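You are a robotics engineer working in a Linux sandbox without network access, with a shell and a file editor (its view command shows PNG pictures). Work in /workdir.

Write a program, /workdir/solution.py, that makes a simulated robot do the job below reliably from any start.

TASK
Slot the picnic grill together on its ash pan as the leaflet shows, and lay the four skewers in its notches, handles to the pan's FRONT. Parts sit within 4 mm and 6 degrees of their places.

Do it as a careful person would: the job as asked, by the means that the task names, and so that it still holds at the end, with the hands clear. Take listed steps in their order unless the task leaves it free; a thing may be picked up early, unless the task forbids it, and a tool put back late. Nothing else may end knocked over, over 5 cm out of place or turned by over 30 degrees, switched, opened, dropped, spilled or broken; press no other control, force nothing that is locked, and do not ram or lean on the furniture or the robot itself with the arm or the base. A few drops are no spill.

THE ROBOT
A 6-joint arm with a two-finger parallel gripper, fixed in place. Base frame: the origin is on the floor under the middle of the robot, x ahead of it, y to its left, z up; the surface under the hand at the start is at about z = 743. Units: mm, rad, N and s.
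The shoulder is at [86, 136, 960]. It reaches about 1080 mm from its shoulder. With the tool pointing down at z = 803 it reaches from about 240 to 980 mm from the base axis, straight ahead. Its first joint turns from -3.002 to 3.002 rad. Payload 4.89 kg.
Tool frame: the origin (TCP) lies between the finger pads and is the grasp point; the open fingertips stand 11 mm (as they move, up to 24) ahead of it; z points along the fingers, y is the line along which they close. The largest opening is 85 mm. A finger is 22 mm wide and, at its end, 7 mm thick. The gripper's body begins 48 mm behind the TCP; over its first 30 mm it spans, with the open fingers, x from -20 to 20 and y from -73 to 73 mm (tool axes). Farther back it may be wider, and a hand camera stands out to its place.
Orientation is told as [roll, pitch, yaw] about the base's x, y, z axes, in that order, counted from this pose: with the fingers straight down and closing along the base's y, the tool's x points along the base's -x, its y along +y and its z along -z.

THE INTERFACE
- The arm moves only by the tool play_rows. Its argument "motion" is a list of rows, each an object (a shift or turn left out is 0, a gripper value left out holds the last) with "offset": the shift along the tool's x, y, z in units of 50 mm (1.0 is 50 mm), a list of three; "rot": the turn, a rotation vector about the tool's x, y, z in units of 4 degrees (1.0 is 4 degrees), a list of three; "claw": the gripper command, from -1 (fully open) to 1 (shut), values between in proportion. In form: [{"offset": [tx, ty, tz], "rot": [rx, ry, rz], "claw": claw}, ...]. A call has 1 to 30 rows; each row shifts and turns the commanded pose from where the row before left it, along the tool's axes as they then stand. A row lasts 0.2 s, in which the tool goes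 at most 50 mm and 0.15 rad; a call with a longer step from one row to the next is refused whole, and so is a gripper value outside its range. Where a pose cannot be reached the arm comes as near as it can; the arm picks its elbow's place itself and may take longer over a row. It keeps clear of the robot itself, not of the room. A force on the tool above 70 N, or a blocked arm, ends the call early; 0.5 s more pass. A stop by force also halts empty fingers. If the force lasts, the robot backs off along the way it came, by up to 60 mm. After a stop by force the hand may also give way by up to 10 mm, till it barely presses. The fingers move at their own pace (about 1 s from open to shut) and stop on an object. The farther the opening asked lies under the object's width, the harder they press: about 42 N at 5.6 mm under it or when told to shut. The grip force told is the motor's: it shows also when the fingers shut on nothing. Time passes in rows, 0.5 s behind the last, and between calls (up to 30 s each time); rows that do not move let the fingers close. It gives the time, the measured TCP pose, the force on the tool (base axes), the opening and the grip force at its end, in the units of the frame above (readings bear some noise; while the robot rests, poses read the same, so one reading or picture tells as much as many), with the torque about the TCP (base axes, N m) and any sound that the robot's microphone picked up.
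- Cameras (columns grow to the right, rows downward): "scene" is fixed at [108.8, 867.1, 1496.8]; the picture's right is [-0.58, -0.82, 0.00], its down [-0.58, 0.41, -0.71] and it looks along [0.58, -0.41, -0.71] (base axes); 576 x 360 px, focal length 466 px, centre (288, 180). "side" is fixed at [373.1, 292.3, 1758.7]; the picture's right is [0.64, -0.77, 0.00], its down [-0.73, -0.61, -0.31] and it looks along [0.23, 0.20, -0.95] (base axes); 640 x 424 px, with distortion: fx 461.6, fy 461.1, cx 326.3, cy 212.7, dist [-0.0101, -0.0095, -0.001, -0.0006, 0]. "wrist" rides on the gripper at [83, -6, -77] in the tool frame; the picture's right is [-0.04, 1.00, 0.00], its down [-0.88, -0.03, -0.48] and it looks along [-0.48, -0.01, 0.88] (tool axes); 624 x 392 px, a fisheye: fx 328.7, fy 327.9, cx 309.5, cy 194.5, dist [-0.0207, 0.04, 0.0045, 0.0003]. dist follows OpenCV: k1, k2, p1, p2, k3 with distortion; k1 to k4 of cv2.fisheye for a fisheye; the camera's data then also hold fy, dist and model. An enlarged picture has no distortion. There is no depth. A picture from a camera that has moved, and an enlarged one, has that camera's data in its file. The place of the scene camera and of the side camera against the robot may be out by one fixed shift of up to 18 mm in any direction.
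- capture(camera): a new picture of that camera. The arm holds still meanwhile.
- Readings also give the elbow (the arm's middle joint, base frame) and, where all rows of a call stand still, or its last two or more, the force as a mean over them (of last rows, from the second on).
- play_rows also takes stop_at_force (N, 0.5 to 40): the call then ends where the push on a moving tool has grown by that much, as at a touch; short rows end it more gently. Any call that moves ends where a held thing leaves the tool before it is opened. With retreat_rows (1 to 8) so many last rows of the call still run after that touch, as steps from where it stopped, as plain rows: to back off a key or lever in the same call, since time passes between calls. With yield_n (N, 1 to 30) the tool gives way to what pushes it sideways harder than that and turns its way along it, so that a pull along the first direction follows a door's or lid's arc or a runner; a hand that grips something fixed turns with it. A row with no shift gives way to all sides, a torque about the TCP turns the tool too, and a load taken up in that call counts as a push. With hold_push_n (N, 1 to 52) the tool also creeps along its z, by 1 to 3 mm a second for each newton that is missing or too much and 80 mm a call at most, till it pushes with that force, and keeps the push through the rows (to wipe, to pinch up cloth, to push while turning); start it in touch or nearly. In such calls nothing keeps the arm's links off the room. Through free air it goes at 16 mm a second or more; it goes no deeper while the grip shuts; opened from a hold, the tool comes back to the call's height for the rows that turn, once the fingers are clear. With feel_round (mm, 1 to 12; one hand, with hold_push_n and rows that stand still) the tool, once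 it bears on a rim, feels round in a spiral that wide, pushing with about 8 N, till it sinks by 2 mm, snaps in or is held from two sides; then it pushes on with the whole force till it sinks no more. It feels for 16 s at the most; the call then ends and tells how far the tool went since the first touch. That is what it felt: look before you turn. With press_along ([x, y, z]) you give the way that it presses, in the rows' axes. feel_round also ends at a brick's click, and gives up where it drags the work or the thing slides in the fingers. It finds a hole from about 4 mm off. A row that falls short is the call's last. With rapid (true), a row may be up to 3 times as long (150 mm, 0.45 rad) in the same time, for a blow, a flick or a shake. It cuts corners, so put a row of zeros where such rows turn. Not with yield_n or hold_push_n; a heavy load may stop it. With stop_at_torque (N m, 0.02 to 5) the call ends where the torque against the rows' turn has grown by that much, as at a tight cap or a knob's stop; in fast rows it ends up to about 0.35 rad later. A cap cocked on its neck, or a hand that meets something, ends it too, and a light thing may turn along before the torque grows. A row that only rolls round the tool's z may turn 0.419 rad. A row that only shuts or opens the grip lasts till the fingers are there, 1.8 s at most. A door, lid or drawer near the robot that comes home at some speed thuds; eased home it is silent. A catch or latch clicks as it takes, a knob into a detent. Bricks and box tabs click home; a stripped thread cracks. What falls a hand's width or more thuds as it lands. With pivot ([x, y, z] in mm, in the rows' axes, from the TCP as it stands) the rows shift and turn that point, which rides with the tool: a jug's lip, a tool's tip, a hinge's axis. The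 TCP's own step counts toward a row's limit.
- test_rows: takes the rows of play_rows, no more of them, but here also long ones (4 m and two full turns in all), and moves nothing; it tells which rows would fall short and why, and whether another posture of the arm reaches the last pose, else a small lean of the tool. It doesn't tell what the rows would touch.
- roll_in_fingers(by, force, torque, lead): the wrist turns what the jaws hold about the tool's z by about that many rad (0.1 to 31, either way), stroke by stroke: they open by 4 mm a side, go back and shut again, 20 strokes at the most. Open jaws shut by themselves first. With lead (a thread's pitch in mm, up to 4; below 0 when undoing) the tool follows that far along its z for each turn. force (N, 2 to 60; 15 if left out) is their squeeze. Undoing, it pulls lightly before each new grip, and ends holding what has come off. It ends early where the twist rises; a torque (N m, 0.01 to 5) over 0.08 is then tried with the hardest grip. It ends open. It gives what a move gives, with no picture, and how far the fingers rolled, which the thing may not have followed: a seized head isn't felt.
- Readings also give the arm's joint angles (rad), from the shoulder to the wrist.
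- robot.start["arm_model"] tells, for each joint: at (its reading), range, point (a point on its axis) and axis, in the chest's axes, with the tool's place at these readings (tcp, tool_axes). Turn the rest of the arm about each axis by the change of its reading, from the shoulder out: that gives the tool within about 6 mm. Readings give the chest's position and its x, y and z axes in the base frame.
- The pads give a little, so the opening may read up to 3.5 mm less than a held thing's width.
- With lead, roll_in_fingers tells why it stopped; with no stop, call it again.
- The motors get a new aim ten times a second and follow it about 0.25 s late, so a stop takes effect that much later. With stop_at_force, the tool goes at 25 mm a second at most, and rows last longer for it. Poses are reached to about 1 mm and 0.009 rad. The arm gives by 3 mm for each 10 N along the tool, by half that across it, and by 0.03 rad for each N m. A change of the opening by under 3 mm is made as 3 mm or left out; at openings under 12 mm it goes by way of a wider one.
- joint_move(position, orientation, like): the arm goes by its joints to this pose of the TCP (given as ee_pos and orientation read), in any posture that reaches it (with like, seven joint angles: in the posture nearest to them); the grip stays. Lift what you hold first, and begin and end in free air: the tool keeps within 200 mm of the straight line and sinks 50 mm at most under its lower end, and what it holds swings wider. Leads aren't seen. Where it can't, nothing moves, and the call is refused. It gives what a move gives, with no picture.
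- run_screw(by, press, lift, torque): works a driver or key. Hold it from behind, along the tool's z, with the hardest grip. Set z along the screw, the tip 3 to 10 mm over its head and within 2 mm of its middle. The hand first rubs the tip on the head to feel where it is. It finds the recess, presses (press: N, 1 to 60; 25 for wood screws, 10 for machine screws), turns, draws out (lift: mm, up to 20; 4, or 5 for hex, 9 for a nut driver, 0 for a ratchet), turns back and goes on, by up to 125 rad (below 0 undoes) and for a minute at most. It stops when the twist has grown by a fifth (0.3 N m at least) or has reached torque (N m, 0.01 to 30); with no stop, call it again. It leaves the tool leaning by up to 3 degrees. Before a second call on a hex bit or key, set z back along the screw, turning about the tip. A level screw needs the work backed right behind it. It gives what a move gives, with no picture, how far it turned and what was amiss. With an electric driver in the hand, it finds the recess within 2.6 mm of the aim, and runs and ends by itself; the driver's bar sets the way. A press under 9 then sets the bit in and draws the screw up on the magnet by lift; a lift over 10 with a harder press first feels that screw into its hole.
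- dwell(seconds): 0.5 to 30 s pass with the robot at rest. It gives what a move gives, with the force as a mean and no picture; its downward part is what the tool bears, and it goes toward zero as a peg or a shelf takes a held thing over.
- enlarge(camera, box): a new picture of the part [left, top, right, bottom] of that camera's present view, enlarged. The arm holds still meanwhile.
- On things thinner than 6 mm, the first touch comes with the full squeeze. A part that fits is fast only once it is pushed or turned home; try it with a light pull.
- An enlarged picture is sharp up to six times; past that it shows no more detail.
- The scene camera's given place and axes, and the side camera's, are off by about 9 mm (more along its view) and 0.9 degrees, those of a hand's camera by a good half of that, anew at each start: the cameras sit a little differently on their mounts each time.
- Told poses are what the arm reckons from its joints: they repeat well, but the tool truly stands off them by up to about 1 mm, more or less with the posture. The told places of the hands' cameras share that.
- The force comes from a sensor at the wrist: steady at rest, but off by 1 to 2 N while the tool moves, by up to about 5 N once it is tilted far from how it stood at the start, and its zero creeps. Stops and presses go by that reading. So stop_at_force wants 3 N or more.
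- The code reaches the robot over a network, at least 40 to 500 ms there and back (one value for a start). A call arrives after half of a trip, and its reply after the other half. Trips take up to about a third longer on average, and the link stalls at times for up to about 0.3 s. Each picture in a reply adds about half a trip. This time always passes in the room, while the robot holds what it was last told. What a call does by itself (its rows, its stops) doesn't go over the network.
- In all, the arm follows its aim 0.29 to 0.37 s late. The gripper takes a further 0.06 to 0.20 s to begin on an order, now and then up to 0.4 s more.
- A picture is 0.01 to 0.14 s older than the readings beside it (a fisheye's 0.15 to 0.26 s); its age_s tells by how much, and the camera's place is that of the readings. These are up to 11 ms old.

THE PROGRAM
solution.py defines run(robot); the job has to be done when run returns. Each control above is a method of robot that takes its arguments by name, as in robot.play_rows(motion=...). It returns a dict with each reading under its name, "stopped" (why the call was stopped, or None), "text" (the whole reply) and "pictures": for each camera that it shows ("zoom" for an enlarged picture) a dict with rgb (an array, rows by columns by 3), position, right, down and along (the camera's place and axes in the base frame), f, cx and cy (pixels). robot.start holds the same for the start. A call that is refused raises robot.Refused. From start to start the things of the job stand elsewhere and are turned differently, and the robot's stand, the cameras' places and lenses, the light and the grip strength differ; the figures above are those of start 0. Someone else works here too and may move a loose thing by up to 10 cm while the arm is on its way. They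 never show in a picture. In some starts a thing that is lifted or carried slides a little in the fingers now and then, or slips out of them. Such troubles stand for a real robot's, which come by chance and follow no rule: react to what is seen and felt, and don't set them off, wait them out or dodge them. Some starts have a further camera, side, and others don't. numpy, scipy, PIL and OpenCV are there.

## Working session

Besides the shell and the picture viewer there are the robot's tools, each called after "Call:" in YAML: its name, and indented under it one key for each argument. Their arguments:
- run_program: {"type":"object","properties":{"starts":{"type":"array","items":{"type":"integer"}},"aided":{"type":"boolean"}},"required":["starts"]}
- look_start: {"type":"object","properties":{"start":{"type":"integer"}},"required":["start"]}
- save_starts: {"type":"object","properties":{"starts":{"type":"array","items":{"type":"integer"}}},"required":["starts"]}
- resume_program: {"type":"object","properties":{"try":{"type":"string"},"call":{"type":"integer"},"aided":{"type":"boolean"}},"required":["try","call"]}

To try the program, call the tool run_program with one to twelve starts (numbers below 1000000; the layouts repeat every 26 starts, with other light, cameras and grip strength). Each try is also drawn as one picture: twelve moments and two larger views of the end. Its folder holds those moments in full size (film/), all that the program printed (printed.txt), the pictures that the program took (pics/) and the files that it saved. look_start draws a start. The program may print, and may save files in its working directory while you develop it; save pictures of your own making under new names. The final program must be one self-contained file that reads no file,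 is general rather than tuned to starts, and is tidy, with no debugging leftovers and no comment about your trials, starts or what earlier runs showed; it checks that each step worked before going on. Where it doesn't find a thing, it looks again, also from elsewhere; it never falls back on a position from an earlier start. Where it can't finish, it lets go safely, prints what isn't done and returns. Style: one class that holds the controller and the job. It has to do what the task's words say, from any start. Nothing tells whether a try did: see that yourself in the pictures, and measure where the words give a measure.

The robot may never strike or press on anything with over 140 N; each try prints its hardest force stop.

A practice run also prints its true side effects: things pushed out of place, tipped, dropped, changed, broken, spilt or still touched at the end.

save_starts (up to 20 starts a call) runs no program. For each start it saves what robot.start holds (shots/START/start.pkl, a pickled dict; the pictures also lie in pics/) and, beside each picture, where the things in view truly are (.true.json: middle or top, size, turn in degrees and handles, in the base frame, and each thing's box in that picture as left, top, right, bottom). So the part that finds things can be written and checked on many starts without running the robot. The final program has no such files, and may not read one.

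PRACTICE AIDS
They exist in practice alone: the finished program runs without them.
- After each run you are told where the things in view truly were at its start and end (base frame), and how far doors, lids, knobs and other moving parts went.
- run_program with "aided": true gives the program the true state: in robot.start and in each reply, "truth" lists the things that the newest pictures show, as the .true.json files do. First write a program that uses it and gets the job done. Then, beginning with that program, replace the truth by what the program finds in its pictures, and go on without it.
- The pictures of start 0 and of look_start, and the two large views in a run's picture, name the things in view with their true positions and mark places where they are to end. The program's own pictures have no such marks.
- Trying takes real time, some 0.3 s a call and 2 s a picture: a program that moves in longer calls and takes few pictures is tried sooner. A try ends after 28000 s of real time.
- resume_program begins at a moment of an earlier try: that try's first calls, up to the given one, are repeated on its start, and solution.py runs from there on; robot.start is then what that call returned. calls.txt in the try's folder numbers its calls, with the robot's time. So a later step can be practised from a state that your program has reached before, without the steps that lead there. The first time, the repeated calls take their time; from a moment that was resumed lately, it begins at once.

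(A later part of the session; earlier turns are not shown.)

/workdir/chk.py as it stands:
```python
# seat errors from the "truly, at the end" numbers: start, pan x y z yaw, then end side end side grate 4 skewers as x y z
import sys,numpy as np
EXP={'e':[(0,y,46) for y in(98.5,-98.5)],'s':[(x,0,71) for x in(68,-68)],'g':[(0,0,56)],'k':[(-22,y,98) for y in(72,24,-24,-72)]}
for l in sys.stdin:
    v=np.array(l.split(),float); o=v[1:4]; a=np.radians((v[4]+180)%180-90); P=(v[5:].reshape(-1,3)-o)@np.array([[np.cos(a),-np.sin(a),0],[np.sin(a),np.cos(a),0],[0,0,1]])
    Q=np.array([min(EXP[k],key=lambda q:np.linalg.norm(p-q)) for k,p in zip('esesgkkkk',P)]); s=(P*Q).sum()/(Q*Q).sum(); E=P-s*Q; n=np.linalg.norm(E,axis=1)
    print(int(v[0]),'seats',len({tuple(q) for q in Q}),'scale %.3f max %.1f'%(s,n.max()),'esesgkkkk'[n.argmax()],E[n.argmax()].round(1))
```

Call:
run_program:
  starts: [444,445,447,448,449,450,451,452]

```text
start 444: the program ran to its end; ended at 997 s after 419 calls; force stops 0; side effects: none; picture: runs/060_start444/film.png
truly, at the start (base frame, mm): steel ash pan middle [553.0, 339.0, 761.0], turned -84.0 degrees; black end plate middle [514.0, 738.0, 813.0], turned 4.0 degrees; red side plate middle [523.0, 609.0, 788.0], turned -176.0 degrees; black end plate middle [519.0, 672.0, 813.0], turned 4.0 degrees; red side plate middle [528.0, 543.0, 788.0], turned -176.0 degrees; fire grate middle [537.0, -42.0, 767.0], turned 174.0 degrees; flat skewer middle [557.0, 141.0, 767.0], turned -96.0 degrees; flat skewer middle [553.0, 108.0, 767.0], turned -96.0 degrees; flat skewer middle [550.0, 75.0, 767.0], turned -96.0 degrees; flat skewer middle [546.0, 42.0, 767.0], turned -96.0 degrees; skewer board middle [544.0, 26.0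, 755.0], turned -96.0 degrees
truly, at the end (base frame, mm): steel ash pan middle [553.0, 340.0, 761.0], turned -83.0 degrees; black end plate middle [542.0, 439.0, 808.0], turned 7.0 degrees; red side plate middle [485.0, 332.0, 834.0], turned 97.0 degrees; black end plate middle [565.0, 240.0, 808.0], turned -173.0 degrees; red side plate middle [623.0, 347.0, 834.0], turned 96.0 degrees; fire grate middle [554.0, 340.0, 818.0], turned 97.0 degrees; flat skewer middle [539.0, 264.0, 861.0], turned -83.0 degrees; flat skewer middle [523.0, 410.0, 861.0], turned -83.0 degrees; flat skewer middle [535.0, 312.0, 861.0], turned -84.0 degrees; flat skewer middle [529.0, 361.0, 861.0], turned -83.0 degrees; plate rack middle [521.0, 643.0, 760.0], turned -86.0 degrees; picnic grill leaflet middle [889.0, 321.0, 876.0], turned -78.0 degrees; skewer board middle [544.0, 26.0, 755.0], turned -96.0 degrees
The grill is built and the four skewers lie in its notches.

start 445: the program ran to its end; ended at 1084 s after 396 calls; force stops 0; side effects: none; picture: runs/060_start445/film.png
truly, at the start (base frame, mm): steel ash pan middle [673.0, 334.0, 755.0], turned -87.0 degrees; black end plate middle [651.0, 707.0, 803.0], turned -1.0 degrees; red side plate middle [650.0, 587.0, 779.0], turned -1.0 degrees; black end plate middle [651.0, 646.0, 803.0], turned -1.0 degrees; red side plate middle [650.0, 506.0, 779.0], turned 5.0 degrees; fire grate middle [685.0, -64.0, 761.0], turned -177.0 degrees; flat skewer middle [651.0, 173.0, 742.0], turned 91.0 degrees; flat skewer middle [670.0, 93.0, 762.0], turned -90.0 degrees; flat skewer middle [695.0, 62.0, 762.0], turned -85.0 degrees; flat skewer middle [693.0, 25.0, 762.0], turned -87.0 degrees
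truly, at the end (base frame, mm): steel ash pan middle [673.0, 334.0, 755.0], turned -87.0 degrees; black end plate middle [669.0, 427.0, 798.0], turned 3.0 degrees; red side plate middle [739.0, 337.0, 822.0], turned 93.0 degrees; black end plate middle [678.0, 241.0, 798.0], turned -177.0 degrees; red side plate middle [609.0, 331.0, 822.0], turned -87.0 degrees; fire grate middle [673.0, 335.0, 808.0], turned -87.0 degrees; flat skewer middle [653.0, 356.0, 848.0], turned -87.0 degrees; flat skewer middle [650.0, 401.0, 848.0], turned -88.0 degrees; flat skewer middle [655.0, 265.0, 848.0], turned -87.0 degrees; flat skewer middle [652.0, 310.0, 848.0], turned -87.0 degrees; plate rack middle [651.0, 620.0, 753.0], turned -90.0 degrees; picnic grill leaflet middle [1005.0, 364.0, 870.0], turned -99.0 degrees
The grill is built and the four skewers lie in its notches.

start 447: the program ran to its end; ended at 936 s after 352 calls; force stops 0; side effects: none; picture: runs/060_start447/film.png
truly, at the start (base frame, mm): steel ash pan middle [646.0, 274.0, 749.0], turned -82.0 degrees; black end plate middle [717.0, 685.0, 801.0], turned -15.0 degrees; red side plate middle [684.0, 561.0, 776.0], turned 165.0 degrees; black end plate middle [700.0, 622.0, 801.0], turned -15.0 degrees; red side plate middle [668.0, 497.0, 776.0], turned 165.0 degrees; fire grate middle [690.0, -115.0, 755.0], turned -157.0 degrees; flat skewer middle [645.0, 82.0, 755.0], turned -81.0 degrees; flat skewer middle [631.0, 42.0, 755.0], turned -76.0 degrees; flat skewer middle [662.0, 12.0, 755.0], turned -76.0 degrees; flat skewer middle [669.0, -19.0, 755.0], turned -76.0 degrees; skewer board middle [672.0, -32.0, 743.0], turned -77.0 degrees; plate rack middle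 [693.0, 595.0, 748.0], turned -105.0 degrees
truly, at the end (base frame, mm): steel ash pan middle [646.0, 274.0, 749.0], turned -82.0 degrees; black end plate middle [661.0, 176.0, 796.0], turned -172.0 degrees; red side plate middle [578.0, 265.0, 821.0], turned -82.0 degrees; black end plate middle [632.0, 373.0, 796.0], turned 8.0 degrees; red side plate middle [715.0, 285.0, 821.0], turned 98.0 degrees; fire grate middle [647.0, 274.0, 806.0], turned -82.0 degrees; flat skewer middle [614.0, 344.0, 849.0], turned -82.0 degrees; flat skewer middle [620.0, 295.0, 849.0], turned -81.0 degrees; flat skewer middle [628.0, 247.0, 849.0], turned -81.0 degrees; flat skewer middle [635.0, 199.0, 849.0], turned -82.0 degrees; plate rack middle [693.0, 595.0, 748.0], turned -105.0 degrees; picnic grill leaflet middle [999.0, 267.0, 864.0], turned -85.0 degrees
The grill is built and the four skewers lie in its notches.

start 448: the program ran to its end; ended at 926 s after 361 calls; force stops 0; side effects: none; picture: runs/060_start448/film.png
truly, at the start (base frame, mm): steel ash pan middle [556.0, 427.0, 764.0], turned -83.0 degrees; black end plate middle [503.0, 816.0, 813.0], turned 12.0 degrees; red side plate middle [529.0, 695.0, 789.0], turned 12.0 degrees; black end plate middle [516.0, 754.0, 813.0], turned 12.0 degrees; red side plate middle [543.0, 634.0, 789.0], turned -168.0 degrees; fire grate middle [562.0, 66.0, 770.0], turned -176.0 degrees; flat skewer middle [549.0, 249.0, 770.0], turned -85.0 degrees; flat skewer middle [552.0, 208.0, 770.0], turned -86.0 degrees; flat skewer middle [554.0, 177.0, 770.0], turned -86.0 degrees; flat skewer middle [556.0, 145.0, 770.0], turned -86.0 degrees; skewer board middle [558.0, 131.0, 758.0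], turned -86.0 degrees
truly, at the end (base frame, mm): steel ash pan middle [556.0, 427.0, 764.0], turned -83.0 degrees; black end plate middle [545.0, 522.0, 809.0], turned 7.0 degrees; red side plate middle [491.0, 420.0, 833.0], turned 97.0 degrees; black end plate middle [568.0, 333.0, 809.0], turned -173.0 degrees; red side plate middle [622.0, 435.0, 833.0], turned -83.0 degrees; fire grate middle [556.0, 426.0, 818.0], turned -83.0 degrees; flat skewer middle [527.0, 495.0, 859.0], turned -83.0 degrees; flat skewer middle [532.0, 449.0, 859.0], turned -83.0 degrees; flat skewer middle [538.0, 402.0, 859.0], turned -83.0 degrees; flat skewer middle [543.0, 356.0, 859.0], turned -83.0 degrees; plate rack middle [522.0, 729.0, 763.0], turned -78.0 degrees; picnic grill leaflet middle [888.0, 443.0, 879.0], turned -71.0 degrees; skewer board middle [558.0, 131.0, 758.0], turned -86.0 degrees
The grill is built and the four skewers lie in its notches.

start 449: the program ran to its end; ended at 882 s after 352 calls; force stops 0; side effects: none; picture: runs/060_start449/film.png
truly, at the start (base frame, mm): steel ash pan middle [682.0, 290.0, 756.0], turned -85.0 degrees; black end plate middle [585.0, 689.0, 808.0], turned 13.0 degrees; red side plate middle [615.0, 561.0, 782.0], turned 13.0 degrees; black end plate middle [601.0, 624.0, 808.0], turned 13.0 degrees; red side plate middle [631.0, 497.0, 782.0], turned 13.0 degrees; fire grate middle [686.0, -99.0, 762.0], turned -175.0 degrees; flat skewer middle [677.0, 130.0, 760.0], turned -101.0 degrees; flat skewer middle [686.0, 68.0, 762.0], turned -82.0 degrees; flat skewer middle [691.0, 32.0, 762.0], turned -82.0 degrees; flat skewer middle [696.0, -4.0, 762.0], turned -82.0 degrees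; skewer board middle [698.0, -21.0, 749.0], turned -82.0 degrees
truly, at the end (base frame, mm): steel ash pan middle [682.0, 290.0, 756.0], turned -85.0 degrees; black end plate middle [675.0, 390.0, 803.0], turned 5.0 degrees; red side plate middle [613.0, 284.0, 829.0], turned 95.0 degrees; black end plate middle [691.0, 189.0, 803.0], turned -175.0 degrees; red side plate middle [753.0, 295.0, 829.0], turned -85.0 degrees; fire grate middle [682.0, 289.0, 813.0], turned -85.0 degrees; flat skewer middle [666.0, 214.0, 856.0], turned -86.0 degrees; flat skewer middle [657.0, 312.0, 856.0], turned -85.0 degrees; flat skewer middle [654.0, 362.0, 856.0], turned -85.0 degrees; flat skewer middle [661.0, 264.0, 856.0], turned -85.0 degrees; picnic grill leaflet middle [996.0, 306.0, 870.0], turned -67.0 degrees; plate rack middle [607.0, 598.0, 754.0], turned -76.0 degrees
The grill is built and the four skewers lie in its notches.

start 450: the program ran to its end; ended at 1121 s after 439 calls; force stops 0; side effects: none; picture: runs/060_start450/film.png
truly, at the start (base frame, mm): steel ash pan middle [567.0, 318.0, 750.0], turned -80.0 degrees; black end plate middle [576.0, 722.0, 801.0], turned -6.0 degrees; red side plate middle [562.0, 596.0, 776.0], turned 174.0 degrees; black end plate middle [569.0, 658.0, 801.0], turned -6.0 degrees; red side plate middle [538.0, 539.0, 776.0], turned 157.0 degrees; fire grate middle [624.0, -79.0, 757.0], turned -179.0 degrees; flat skewer middle [592.0, 116.0, 758.0], turned -92.0 degrees; flat skewer middle [608.0, 72.0, 758.0], turned -87.0 degrees; flat skewer middle [610.0, 38.0, 758.0], turned -87.0 degrees; flat skewer middle [609.0, 12.0, 758.0], turned -86.0 degrees; plate rack middle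 [566.0, 631.0, 749.0], turned -96.0 degrees; picnic grill leaflet middle [898.0, 341.0, 865.0], turned -90.0 degrees
truly, at the end (base frame, mm): steel ash pan middle [566.0, 318.0, 750.0], turned -80.0 degrees; black end plate middle [584.0, 222.0, 796.0], turned -170.0 degrees; red side plate middle [633.0, 331.0, 821.0], turned -80.0 degrees; black end plate middle [549.0, 415.0, 796.0], turned 10.0 degrees; red side plate middle [500.0, 307.0, 821.0], turned -80.0 degrees; fire grate middle [567.0, 318.0, 806.0], turned 100.0 degrees; flat skewer middle [532.0, 385.0, 848.0], turned -79.0 degrees; flat skewer middle [541.0, 338.0, 848.0], turned -79.0 degrees; flat skewer middle [559.0, 244.0, 848.0], turned -80.0 degrees; flat skewer middle [550.0, 291.0, 848.0], turned -79.0 degrees; picnic grill leaflet middle [898.0, 341.0, 865.0], turned -90.0 degrees; plate rack middle [566.0, 630.0, 749.0], turned -96.0 degrees
The grill is built and the four skewers lie in its notches.

start 451: the program ran to its end; ended at 1240 s after 434 calls; force stops 0; side effects: none; picture: runs/060_start451/film.png
truly, at the start (base frame, mm): steel ash pan middle [627.0, 190.0, 764.0], turned -81.0 degrees; black end plate middle [652.0, 606.0, 813.0], turned 0.0 degrees; red side plate middle [652.0, 484.0, 789.0], turned -165.0 degrees; black end plate middle [652.0, 544.0, 813.0], turned 0.0 degrees; red side plate middle [652.0, 421.0, 789.0], turned 180.0 degrees; fire grate middle [593.0, -186.0, 770.0], turned 177.0 degrees; flat skewer middle [608.0, 7.0, 770.0], turned -93.0 degrees; flat skewer middle [596.0, -32.0, 770.0], turned -99.0 degrees; flat skewer middle [604.0, -64.0, 770.0], turned -93.0 degrees; flat skewer middle [603.0, -94.0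, 770.0], turned -89.0 degrees
truly, at the end (base frame, mm): steel ash pan middle [627.0, 190.0, 764.0], turned -81.0 degrees; black end plate middle [612.0, 284.0, 808.0], turned 9.0 degrees; red side plate middle [692.0, 200.0, 832.0], turned 99.0 degrees; black end plate middle [641.0, 96.0, 808.0], turned -171.0 degrees; red side plate middle [562.0, 179.0, 832.0], turned -81.0 degrees; fire grate middle [627.0, 190.0, 818.0], turned 99.0 degrees; flat skewer middle [610.0, 164.0, 858.0], turned -81.0 degrees; flat skewer middle [618.0, 118.0, 858.0], turned -81.0 degrees; flat skewer middle [602.0, 209.0, 858.0], turned -81.0 degrees; flat skewer middle [595.0, 255.0, 858.0], turned -81.0 degrees; plate rack middle [652.0, 518.0, 762.0], turned -90.0 degrees; picnic grill leaflet middle [958.0, 150.0, 879.0], turned -112.0 degrees
The grill is built and the four skewers lie in its notches.

start 452: the program ran to its end; ended at 897 s after 357 calls; force stops 0; side effects: none; picture: runs/060_start452/film.png
truly, at the start (base frame, mm): steel ash pan middle [586.0, 283.0, 759.0], turned -81.0 degrees; black end plate middle [603.0, 683.0, 809.0], turned -5.0 degrees; red side plate middle [593.0, 559.0, 785.0], turned 175.0 degrees; black end plate middle [598.0, 619.0, 809.0], turned -5.0 degrees; red side plate middle [579.0, 522.0, 785.0], turned 166.0 degrees; fire grate middle [646.0, -74.0, 766.0], turned -174.0 degrees; flat skewer middle [628.0, 100.0, 767.0], turned -84.0 degrees; flat skewer middle [632.0, 68.0, 767.0], turned -84.0 degrees; flat skewer middle [635.0, 37.0, 767.0], turned -84.0 degrees; flat skewer middle [638.0, 6.0, 767.0], turned -84.0 degrees; skewer board middle [640.0, -9.0, 754.0], turned -84.0 degrees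; picnic grill leaflet middle [915.0, 275.0, 874.0], turned -86.0 degrees
truly, at the end (base frame, mm): steel ash pan middle [586.0, 283.0, 759.0], turned -81.0 degrees; black end plate middle [570.0, 378.0, 804.0], turned 9.0 degrees; red side plate middle [521.0, 272.0, 829.0], turned -81.0 degrees; black end plate middle [602.0, 188.0, 804.0], turned -171.0 degrees; red side plate middle [652.0, 294.0, 829.0], turned -81.0 degrees; fire grate middle [585.0, 282.0, 814.0], turned 99.0 degrees; flat skewer middle [561.0, 303.0, 855.0], turned -81.0 degrees; flat skewer middle [553.0, 348.0, 855.0], turned -81.0 degrees; flat skewer middle [577.0, 210.0, 855.0], turned -81.0 degrees; flat skewer middle [567.0, 257.0, 855.0], turned -81.0 degrees; picnic grill leaflet middle [915.0, 275.0, 874.0], turned -86.0 degrees; plate rack middle [596.0, 593.0, 758.0], turned -95.0 degrees; skewer board middle [640.0, -9.0, 754.0], turned -84.0 degrees
The grill is built and the four skewers lie in its notches.
```

```bash
cd /workdir && python3 chk.py <<'E'
444 553 340 761 -83.3 542 439 808 485 332 834 565 240 808 623 347 834 554 340 818 539 264 861 523 410 861 535 312 861 529 361 861
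445 673 334 755 -87 669 427 798 739 337 822 678 241 798 609 331 822 673 335 808 653 356 848 650 401 848 655 265 848 652 310 848
447 646 274 749 -82 661 176 796 578 265 821 632 373 796 715 285 821 647 274 806 614 344 849 620 295 849 628 247 849 635 199 849
448 556 427 764 -83 545 522 809 491 420 833 568 333 809 622 435 833 556 426 818 527 495 859 532 449 859 538 402 859 543 356 859
449 682 290 756 -85 675 390 803 613 284 829 691 189 803 753 295 829 682 289 813 666 214 856 657 312 856 654 362 856 661 264 856
450 566 318 750 -80 584 222 796 633 331 821 549 415 796 500 307 821 567 318 806 532 385 848 541 338 848 559 244 848 550 291 848
451 627 190 764 -81 612 284 808 692 200 832 641 96 808 562 179 832 627 190 818 610 164 858 618 118 858 602 209 858 595 255 858
452 586 283 759 -81 570 378 804 521 272 829 602 188 804 652 294 829 585 282 814 561 303 855 553 348 855 577 210 855 567 257 855
E
head -c 600 runs/060_start451/calls.txt; for s in runs/060_*; do echo $s $(grep -c -i "thud\|left the tool" $s/calls.txt); done
```

```text
444 seats 9 scale 1.020 max 1.8 k [ 1.3 -1.2  0. ]
445 seats 9 scale 0.947 max 2.0 k [2.  0.3 0.2]
447 seats 9 scale 1.017 max 1.6 e [1.2 1.  0.2]
448 seats 9 scale 0.969 max 1.5 k [ 0.2  1.5 -0. ]
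449 seats 9 scale 1.024 max 2.0 s [ 1.5 -1.2  0.3]
450 seats 9 scale 0.997 max 2.2 k [2.2 0.1 0.3]
451 seats 9 scale 0.962 max 1.1 k [ 1.  -0.5 -0.2]
452 seats 9 scale 0.979 max 1.5 k [-1.3  0.8  0.1]
1 3.4 s play_rows
2 3.8 s enlarge
3 7.1 s play_rows
4 7.5 s enlarge
5 10.8 s play_rows
6 11.2 s enlarge
7 15.7 s play_rows
8 16.1 s enlarge
9 19.8 s play_rows
10 21.7 s play_rows
11 22.1 s enlarge
12 23.9 s play_rows
13 27.0 s play_rows
14 29.2 s play_rows
15 29.5 s enlarge
16 31.8 s play_rows
17 36.7 s play_rows
18 39.2 s play_rows
19 39.6 s enlarge
20 46.9 s play_rows
21 50.5 s play_rows
22 50.8 s enlarge
23 54.4 s play_rows
24 54.7 s enlarge
25 58.9 s play_rows
26 59.2 s enlarge
27 67.7 s play_rows
28 68.0 s enlarge
29 71.6 s play_rows
30 72.0 s enlarge
31 76.1 s play_rows
32 76.5 s enlargeruns/060_start444 0
runs/060_start445 0
runs/060_start447 0
runs/060_start448 0
runs/060_start449 0
runs/060_start450 0
runs/060_start451 0
runs/060_start452 0
```

View /workdir/runs/060_start445/film.png

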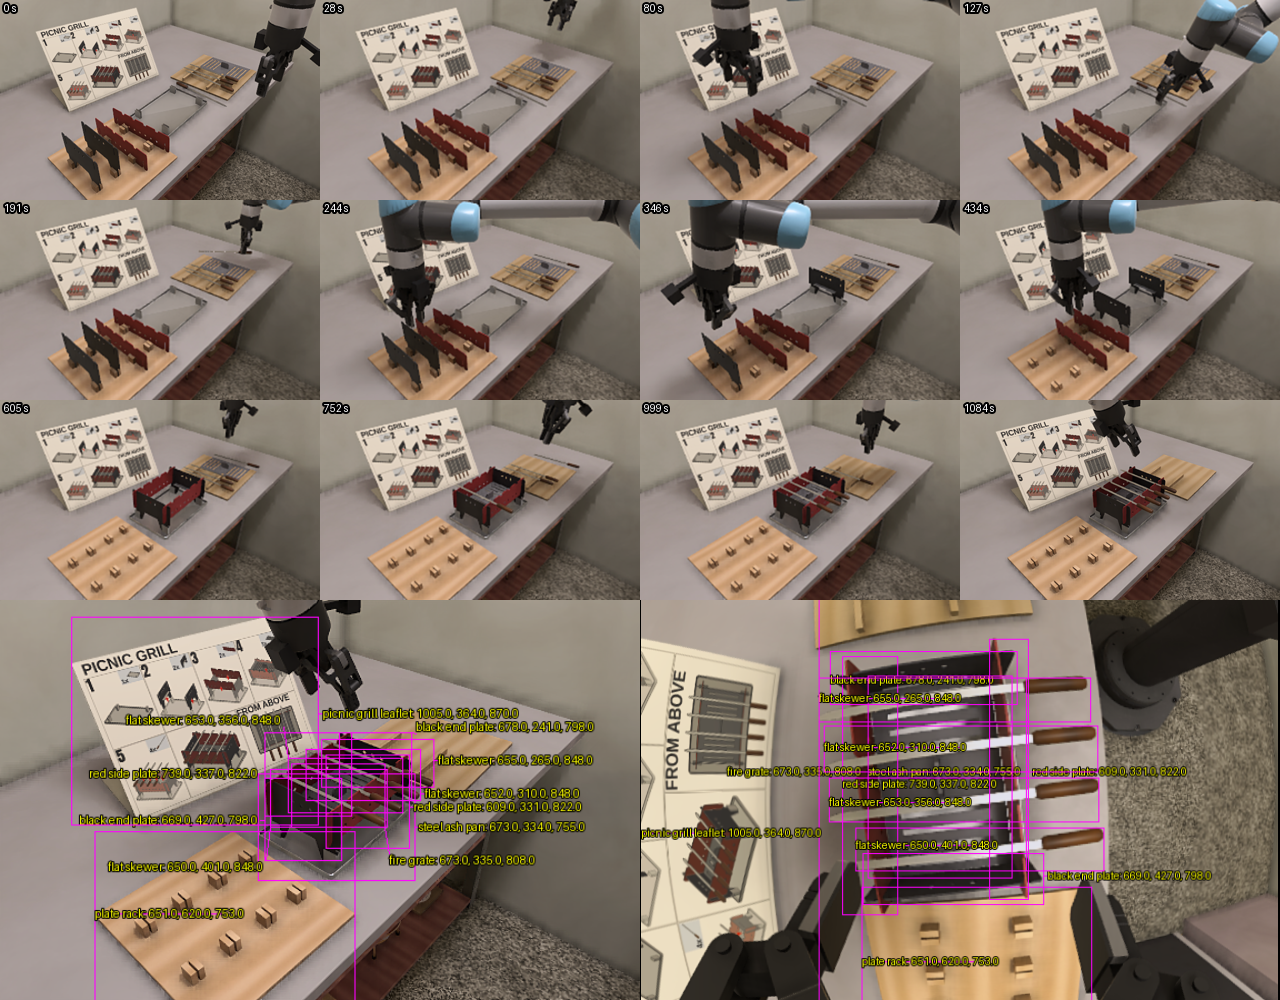

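Call:
run_program:
  starts: [453,454,455,457,458,459,460,461]

```text
start 453: the program ran to its end; ended at 1089 s after 404 calls; force stops 0; side effects: none; picture: runs/061_start453/film.png
truly, at the start (base frame, mm): steel ash pan middle [683.0, 264.0, 751.0], turned -90.0 degrees; black end plate middle [685.0, 657.0, 800.0], turned -178.0 degrees; red side plate middle [689.0, 539.0, 776.0], turned 174.0 degrees; black end plate middle [695.0, 599.0, 800.0], turned -6.0 degrees; red side plate middle [682.0, 477.0, 776.0], turned 174.0 degrees; fire grate middle [693.0, -121.0, 757.0], turned 179.0 degrees; flat skewer middle [674.0, 57.0, 758.0], turned -90.0 degrees; flat skewer middle [695.0, 25.0, 758.0], turned -91.0 degrees; flat skewer middle [695.0, -7.0, 758.0], turned -91.0 degrees; flat skewer middle [694.0, -39.0, 758.0], turned -91.0 degrees
truly, at the end (base frame, mm): steel ash pan middle [682.0, 264.0, 751.0], turned -90.0 degrees; black end plate middle [683.0, 169.0, 796.0], turned 180.0 degrees; red side plate middle [617.0, 264.0, 820.0], turned -90.0 degrees; black end plate middle [682.0, 359.0, 796.0], turned 0.0 degrees; red side plate middle [748.0, 264.0, 820.0], turned 90.0 degrees; fire grate middle [683.0, 265.0, 805.0], turned -90.0 degrees; flat skewer middle [662.0, 287.0, 846.0], turned -90.0 degrees; flat skewer middle [661.0, 242.0, 846.0], turned -90.0 degrees; flat skewer middle [661.0, 334.0, 846.0], turned -90.0 degrees; flat skewer middle [662.0, 195.0, 846.0], turned -90.0 degrees; picnic grill leaflet middle [959.0, 301.0, 867.0], turned -90.0 degrees; plate rack middle [693.0, 574.0, 750.0], turned -96.0 degrees
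truly, parts that move: brown carton back bottom flap turns from 90 (shut) to 0 (open) degrees: 0 at the start, 0 to 0 on the way, 0 at the end
The grill is built and the four skewers lie in its notches.

start 454: the program ran to its end; ended at 1064 s after 377 calls; force stops 0; side effects: none; picture: runs/061_start454/film.png
truly, at the start (base frame, mm): steel ash pan middle [621.0, 312.0, 764.0], turned -83.0 degrees; black end plate middle [628.0, 730.0, 817.0], turned 178.0 degrees; red side plate middle [639.0, 583.0, 791.0], turned 160.0 degrees; black end plate middle [609.0, 673.0, 817.0], turned -162.0 degrees; red side plate middle [621.0, 523.0, 791.0], turned 178.0 degrees; fire grate middle [656.0, -95.0, 770.0], turned -168.0 degrees; flat skewer middle [615.0, 102.0, 770.0], turned -78.0 degrees; flat skewer middle [623.0, 67.0, 770.0], turned -78.0 degrees; flat skewer middle [626.0, 33.0, 770.0], turned -81.0 degrees; flat skewer middle [637.0, -5.0, 770.0], turned -78.0 degrees; skewer board middle [641.0, -22.0, 757.0], turned -78.0 degrees
truly, at the end (base frame, mm): steel ash pan middle [621.0, 312.0, 764.0], turned -82.0 degrees; black end plate middle [608.0, 413.0, 812.0], turned 8.0 degrees; red side plate middle [551.0, 302.0, 838.0], turned 98.0 degrees; black end plate middle [635.0, 210.0, 812.0], turned -172.0 degrees; red side plate middle [692.0, 321.0, 838.0], turned -82.0 degrees; fire grate middle [621.0, 310.0, 823.0], turned 98.0 degrees; flat skewer middle [596.0, 334.0, 866.0], turned -83.0 degrees; flat skewer middle [601.0, 284.0, 866.0], turned -82.0 degrees; flat skewer middle [609.0, 234.0, 866.0], turned -82.0 degrees; flat skewer middle [590.0, 384.0, 866.0], turned -82.0 degrees; plate rack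 middle [624.0, 628.0, 763.0], turned -92.0 degrees; picnic grill leaflet middle [991.0, 324.0, 878.0], turned -92.0 degrees
The grill is built and the four skewers lie in its notches.

start 455: the program ran to its end; ended at 824 s after 349 calls; force stops 0; side effects: none; picture: runs/061_start455/film.png
truly, at the start (base frame, mm): steel ash pan middle [590.0, 358.0, 748.0], turned -82.0 degrees; black end plate middle [532.0, 751.0, 800.0], turned 13.0 degrees; red side plate middle [562.0, 626.0, 775.0], turned -6.0 degrees; black end plate middle [547.0, 687.0, 800.0], turned 13.0 degrees; red side plate middle [577.0, 562.0, 775.0], turned -167.0 degrees; fire grate middle [579.0, -43.0, 754.0], turned 170.0 degrees; flat skewer middle [609.0, 134.0, 753.0], turned -100.0 degrees; flat skewer middle [611.0, 102.0, 753.0], turned -99.0 degrees; flat skewer middle [604.0, 66.0, 753.0], turned -104.0 degrees; flat skewer middle [593.0, 38.0, 753.0], turned -100.0 degrees; plate rack middle [554.0, 660.0, 747.0], turned -77.0 degrees
truly, at the end (base frame, mm): steel ash pan middle [590.0, 359.0, 748.0], turned -82.0 degrees; black end plate middle [577.0, 457.0, 795.0], turned 8.0 degrees; red side plate middle [658.0, 368.0, 820.0], turned 98.0 degrees; black end plate middle [604.0, 260.0, 795.0], turned -172.0 degrees; red side plate middle [523.0, 350.0, 820.0], turned -82.0 degrees; fire grate middle [591.0, 360.0, 805.0], turned 98.0 degrees; flat skewer middle [565.0, 380.0, 847.0], turned -82.0 degrees; flat skewer middle [571.0, 332.0, 847.0], turned -82.0 degrees; flat skewer middle [578.0, 283.0, 847.0], turned -83.0 degrees; flat skewer middle [558.0, 428.0, 847.0], turned -82.0 degrees; picnic grill leaflet middle [901.0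, 395.0, 863.0], turned -76.0 degrees; plate rack middle [554.0, 661.0, 747.0], turned -77.0 degrees
The grill is built and the four skewers lie in its notches.

start 457: the program ran to its end; ended at 885 s after 361 calls; force stops 0; side effects: none; picture: runs/061_start457/film.png
truly, at the start (base frame, mm): steel ash pan middle [697.0, 257.0, 764.0], turned -96.0 degrees; black end plate middle [676.0, 686.0, 817.0], turned -7.0 degrees; red side plate middle [658.0, 553.0, 791.0], turned 173.0 degrees; black end plate middle [667.0, 618.0, 817.0], turned -7.0 degrees; red side plate middle [650.0, 485.0, 791.0], turned 173.0 degrees; fire grate middle [649.0, -134.0, 770.0], turned 178.0 degrees; flat skewer middle [643.0, 65.0, 770.0], turned -101.0 degrees; flat skewer middle [654.0, 25.0, 770.0], turned -92.0 degrees; flat skewer middle [637.0, -9.0, 770.0], turned -96.0 degrees; flat skewer middle [652.0, -45.0, 770.0], turned -92.0 degrees
truly, at the end (base frame, mm): steel ash pan middle [697.0, 257.0, 764.0], turned -96.0 degrees; black end plate middle [708.0, 360.0, 812.0], turned -6.0 degrees; red side plate middle [626.0, 264.0, 839.0], turned 84.0 degrees; black end plate middle [687.0, 154.0, 812.0], turned 174.0 degrees; red side plate middle [769.0, 249.0, 839.0], turned -96.0 degrees; fire grate middle [698.0, 256.0, 823.0], turned -96.0 degrees; flat skewer middle [677.0, 284.0, 867.0], turned -96.0 degrees; flat skewer middle [672.0, 234.0, 867.0], turned -96.0 degrees; flat skewer middle [666.0, 183.0, 867.0], turned -96.0 degrees; flat skewer middle [682.0, 334.0, 867.0], turned -96.0 degrees; picnic grill leaflet middle [998.0, 228.0, 877.0], turned -96.0 degrees; plate rack middle [663.0, 589.0, 762.0], turned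 -97.0 degrees
The grill is built and the four skewers lie in its notches.

start 458: the program ran to its end; ended at 960 s after 374 calls; force stops 0; side effects: none; picture: runs/061_start458/film.png
truly, at the start (base frame, mm): steel ash pan middle [669.0, 235.0, 759.0], turned -85.0 degrees; black end plate middle [671.0, 638.0, 811.0], turned 2.0 degrees; red side plate middle [688.0, 508.0, 786.0], turned 160.0 degrees; black end plate middle [672.0, 575.0, 811.0], turned -178.0 degrees; red side plate middle [677.0, 440.0, 786.0], turned -178.0 degrees; fire grate middle [629.0, -176.0, 764.0], turned -176.0 degrees; flat skewer middle [615.0, 21.0, 764.0], turned -86.0 degrees; flat skewer middle [607.0, -6.0, 764.0], turned -85.0 degrees; flat skewer middle [635.0, -41.0, 764.0], turned -83.0 degrees; flat skewer middle [623.0, -86.0, 764.0], turned -86.0 degrees; skewer board middle [624.0, -103.0, 751.0], turned -86.0 degrees
truly, at the end (base frame, mm): steel ash pan middle [669.0, 235.0, 759.0], turned -85.0 degrees; black end plate middle [659.0, 335.0, 806.0], turned 5.0 degrees; red side plate middle [599.0, 228.0, 832.0], turned -85.0 degrees; black end plate middle [678.0, 134.0, 806.0], turned -175.0 degrees; red side plate middle [739.0, 241.0, 832.0], turned -85.0 degrees; fire grate middle [669.0, 235.0, 816.0], turned 95.0 degrees; flat skewer middle [648.0, 208.0, 860.0], turned -85.0 degrees; flat skewer middle [653.0, 158.0, 860.0], turned -85.0 degrees; flat skewer middle [640.0, 307.0, 860.0], turned -85.0 degrees; flat skewer middle [643.0, 257.0, 860.0], turned -85.0 degrees; picnic grill leaflet middle [973.0, 209.0, 873.0], turned -100.0 degrees; plate rack middle [674.0, 543.0, 757.0], turned -88.0 degrees
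The grill is built and the four skewers lie in its notches.

start 459: the program ran to its end; ended at 986 s after 382 calls; force stops 0; side effects: none; picture: runs/061_start459/film.png
truly, at the start (base frame, mm): steel ash pan middle [579.0, 332.0, 756.0], turned -79.0 degrees; black end plate middle [537.0, 760.0, 810.0], turned 5.0 degrees; red side plate middle [568.0, 602.0, 784.0], turned -180.0 degrees; black end plate middle [544.0, 690.0, 810.0], turned 5.0 degrees; red side plate middle [557.0, 554.0, 784.0], turned -175.0 degrees; fire grate middle [664.0, -52.0, 762.0], turned -167.0 degrees; flat skewer middle [623.0, 132.0, 761.0], turned -77.0 degrees; flat skewer middle [631.0, 99.0, 761.0], turned -77.0 degrees; flat skewer middle [667.0, 81.0, 761.0], turned 105.0 degrees; flat skewer middle [641.0, 45.0, 761.0], turned -74.0 degrees; skewer board middle [649.0, 18.0, 748.0], turned -77.0 degrees; picnic grill leaflet middle [927.0, 371.0, 869.0], turned -91.0 degrees; plate rack middle [547.0, 661.0, 754.0], turned -85.0 degrees
truly, at the end (base frame, mm): steel ash pan middle [579.0, 332.0, 756.0], turned -79.0 degrees; black end plate middle [560.0, 436.0, 805.0], turned 11.0 degrees; red side plate middle [507.0, 319.0, 832.0], turned 101.0 degrees; black end plate middle [598.0, 228.0, 805.0], turned -169.0 degrees; red side plate middle [651.0, 345.0, 832.0], turned -79.0 degrees; fire grate middle [579.0, 332.0, 816.0], turned 100.0 degrees; flat skewer middle [542.0, 404.0, 861.0], turned -80.0 degrees; flat skewer middle [560.0, 303.0, 861.0], turned -79.0 degrees; flat skewer middle [570.0, 252.0, 861.0], turned -79.0 degrees; flat skewer middle [551.0, 353.0, 861.0], turned -79.0 degrees; plate rack middle [547.0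, 662.0, 754.0], turned -85.0 degrees; picnic grill leaflet middle [927.0, 371.0, 869.0], turned -91.0 degrees
The grill is built and the four skewers lie in its notches.

start 460: the program ran to its end; ended at 1117 s after 393 calls; force stops 0; side effects: none; picture: runs/061_start460/film.png
truly, at the start (base frame, mm): steel ash pan middle [536.0, 358.0, 759.0], turned -82.0 degrees; black end plate middle [559.0, 780.0, 811.0], turned 7.0 degrees; red side plate middle [574.0, 650.0, 786.0], turned -173.0 degrees; black end plate middle [566.0, 714.0, 811.0], turned 7.0 degrees; red side plate middle [582.0, 584.0, 786.0], turned -173.0 degrees; fire grate middle [568.0, -7.0, 764.0], turned 179.0 degrees; flat skewer middle [577.0, 196.0, 763.0], turned -104.0 degrees; flat skewer middle [572.0, 148.0, 763.0], turned -91.0 degrees; flat skewer middle [577.0, 112.0, 763.0], turned -91.0 degrees; flat skewer middle [570.0, 80.0, 763.0], turned -91.0 degrees; skewer board middle [570.0, 64.0, 751.0], turned -91.0 degrees
truly, at the end (base frame, mm): steel ash pan middle [536.0, 358.0, 759.0], turned -82.0 degrees; black end plate middle [522.0, 458.0, 806.0], turned 8.0 degrees; red side plate middle [467.0, 348.0, 832.0], turned -82.0 degrees; black end plate middle [550.0, 258.0, 806.0], turned -172.0 degrees; red side plate middle [605.0, 367.0, 832.0], turned 98.0 degrees; fire grate middle [536.0, 358.0, 816.0], turned -82.0 degrees; flat skewer middle [502.0, 428.0, 860.0], turned -82.0 degrees; flat skewer middle [524.0, 281.0, 860.0], turned -82.0 degrees; flat skewer middle [509.0, 379.0, 860.0], turned -82.0 degrees; flat skewer middle [519.0, 330.0, 860.0], turned -82.0 degrees; plate rack middle [570.0, 685.0, 758.0], turned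 -83.0 degrees; picnic grill leaflet middle [889.0, 424.0, 873.0], turned -97.0 degrees; skewer board middle [570.0, 64.0, 751.0], turned -91.0 degrees
The grill is built and the four skewers lie in its notches.

start 461: the program ran to its end; ended at 1243 s after 415 calls; force stops 0; side effects: none; picture: runs/061_start461/film.png
truly, at the start (base frame, mm): steel ash pan middle [551.0, 200.0, 767.0], turned -92.0 degrees; black end plate middle [545.0, 599.0, 817.0], turned 0.0 degrees; red side plate middle [546.0, 473.0, 792.0], turned -179.0 degrees; black end plate middle [545.0, 535.0, 817.0], turned 0.0 degrees; red side plate middle [546.0, 408.0, 792.0], turned -165.0 degrees; fire grate middle [555.0, -183.0, 773.0], turned -177.0 degrees; flat skewer middle [622.0, 25.0, 776.0], turned 101.0 degrees; flat skewer middle [546.0, -21.0, 774.0], turned -87.0 degrees; flat skewer middle [537.0, -52.0, 774.0], turned -86.0 degrees; flat skewer middle [550.0, -93.0, 774.0], turned -87.0 degrees; skewer board middle [551.0, -110.0, 761.0], turned -87.0 degrees
truly, at the end (base frame, mm): steel ash pan middle [550.0, 199.0, 767.0], turned -93.0 degrees; black end plate middle [554.0, 297.0, 812.0], turned -3.0 degrees; red side plate middle [483.0, 203.0, 837.0], turned -92.0 degrees; black end plate middle [546.0, 102.0, 812.0], turned 177.0 degrees; red side plate middle [618.0, 197.0, 837.0], turned 88.0 degrees; fire grate middle [550.0, 198.0, 822.0], turned 88.0 degrees; flat skewer middle [527.0, 129.0, 864.0], turned -93.0 degrees; flat skewer middle [527.0, 176.0, 864.0], turned -92.0 degrees; flat skewer middle [528.0, 224.0, 864.0], turned -92.0 degrees; flat skewer middle [531.0, 272.0, 864.0], turned -93.0 degrees;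 plate rack middle [545.0, 508.0, 765.0], turned -90.0 degrees; picnic grill leaflet middle [914.0, 162.0, 881.0], turned -89.0 degrees; skewer board middle [551.0, -110.0, 761.0], turned -87.0 degrees
The grill is built and the four skewers lie in its notches.
```

```bash
cd /workdir && python3 chk.py <<'E'
453 682 264 751 -90 683 169 796 617 264 820 682 359 796 748 264 820 683 265 805 662 287 846 661 242 846 661 334 846 662 195 846
454 621 312 764 -82.3 608 413 812 551 302 838 635 210 812 692 321 838 621 310 823 596 334 866 601 284 866 609 234 866 590 384 866
455 590 359 748 -82 577 457 795 658 368 820 604 260 795 523 350 820 591 360 805 565 380 847 571 332 847 578 283 847 558 428 847
457 697 257 764 -96 708 360 812 626 264 839 687 154 812 769 249 839 698 256 823 677 284 867 672 234 867 666 183 867 682 334 867
458 669 235 759 -85 659 335 806 599 228 832 678 134 806 739 241 832 669 235 816 648 208 860 653 158 860 640 307 860 643 257 860
459 579 332 756 -79 560 436 805 507 319 832 598 228 805 651 345 832 579 332 816 542 404 861 560 303 861 570 252 861 551 353 861
460 536 358 759 -82 522 458 806 467 348 832 550 258 806 605 367 832 536 358 816 502 428 860 524 281 860 509 379 860 519 330 860
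461 550 199 767 -92.6 554 297 812 483 203 837 546 102 812 618 197 837 550 198 822 527 129 864 527 176 864 528 224 864 531 272 864
E
```

```text
453 seats 9 scale 0.967 max 1.4 k [1.3 0.6 0.3]
454 seats 9 scale 1.042 max 2.1 g [-0.3 -2.   0.6]
455 seats 9 scale 1.011 max 1.5 g [1.1 0.9 0.4]
457 seats 9 scale 1.052 max 1.4 g [ 1.1 -0.9  0.1]
458 seats 9 scale 1.030 max 1.6 e [-1.2 -1.  -0.4]
459 seats 9 scale 1.072 max 1.2 e [ 1.2  0.1 -0.3]
460 seats 9 scale 1.028 max 2.0 k [ 1.9 -0.7  0.2]
461 seats 9 scale 0.990 max 2.0 k [2.  0.3 0. ]
```

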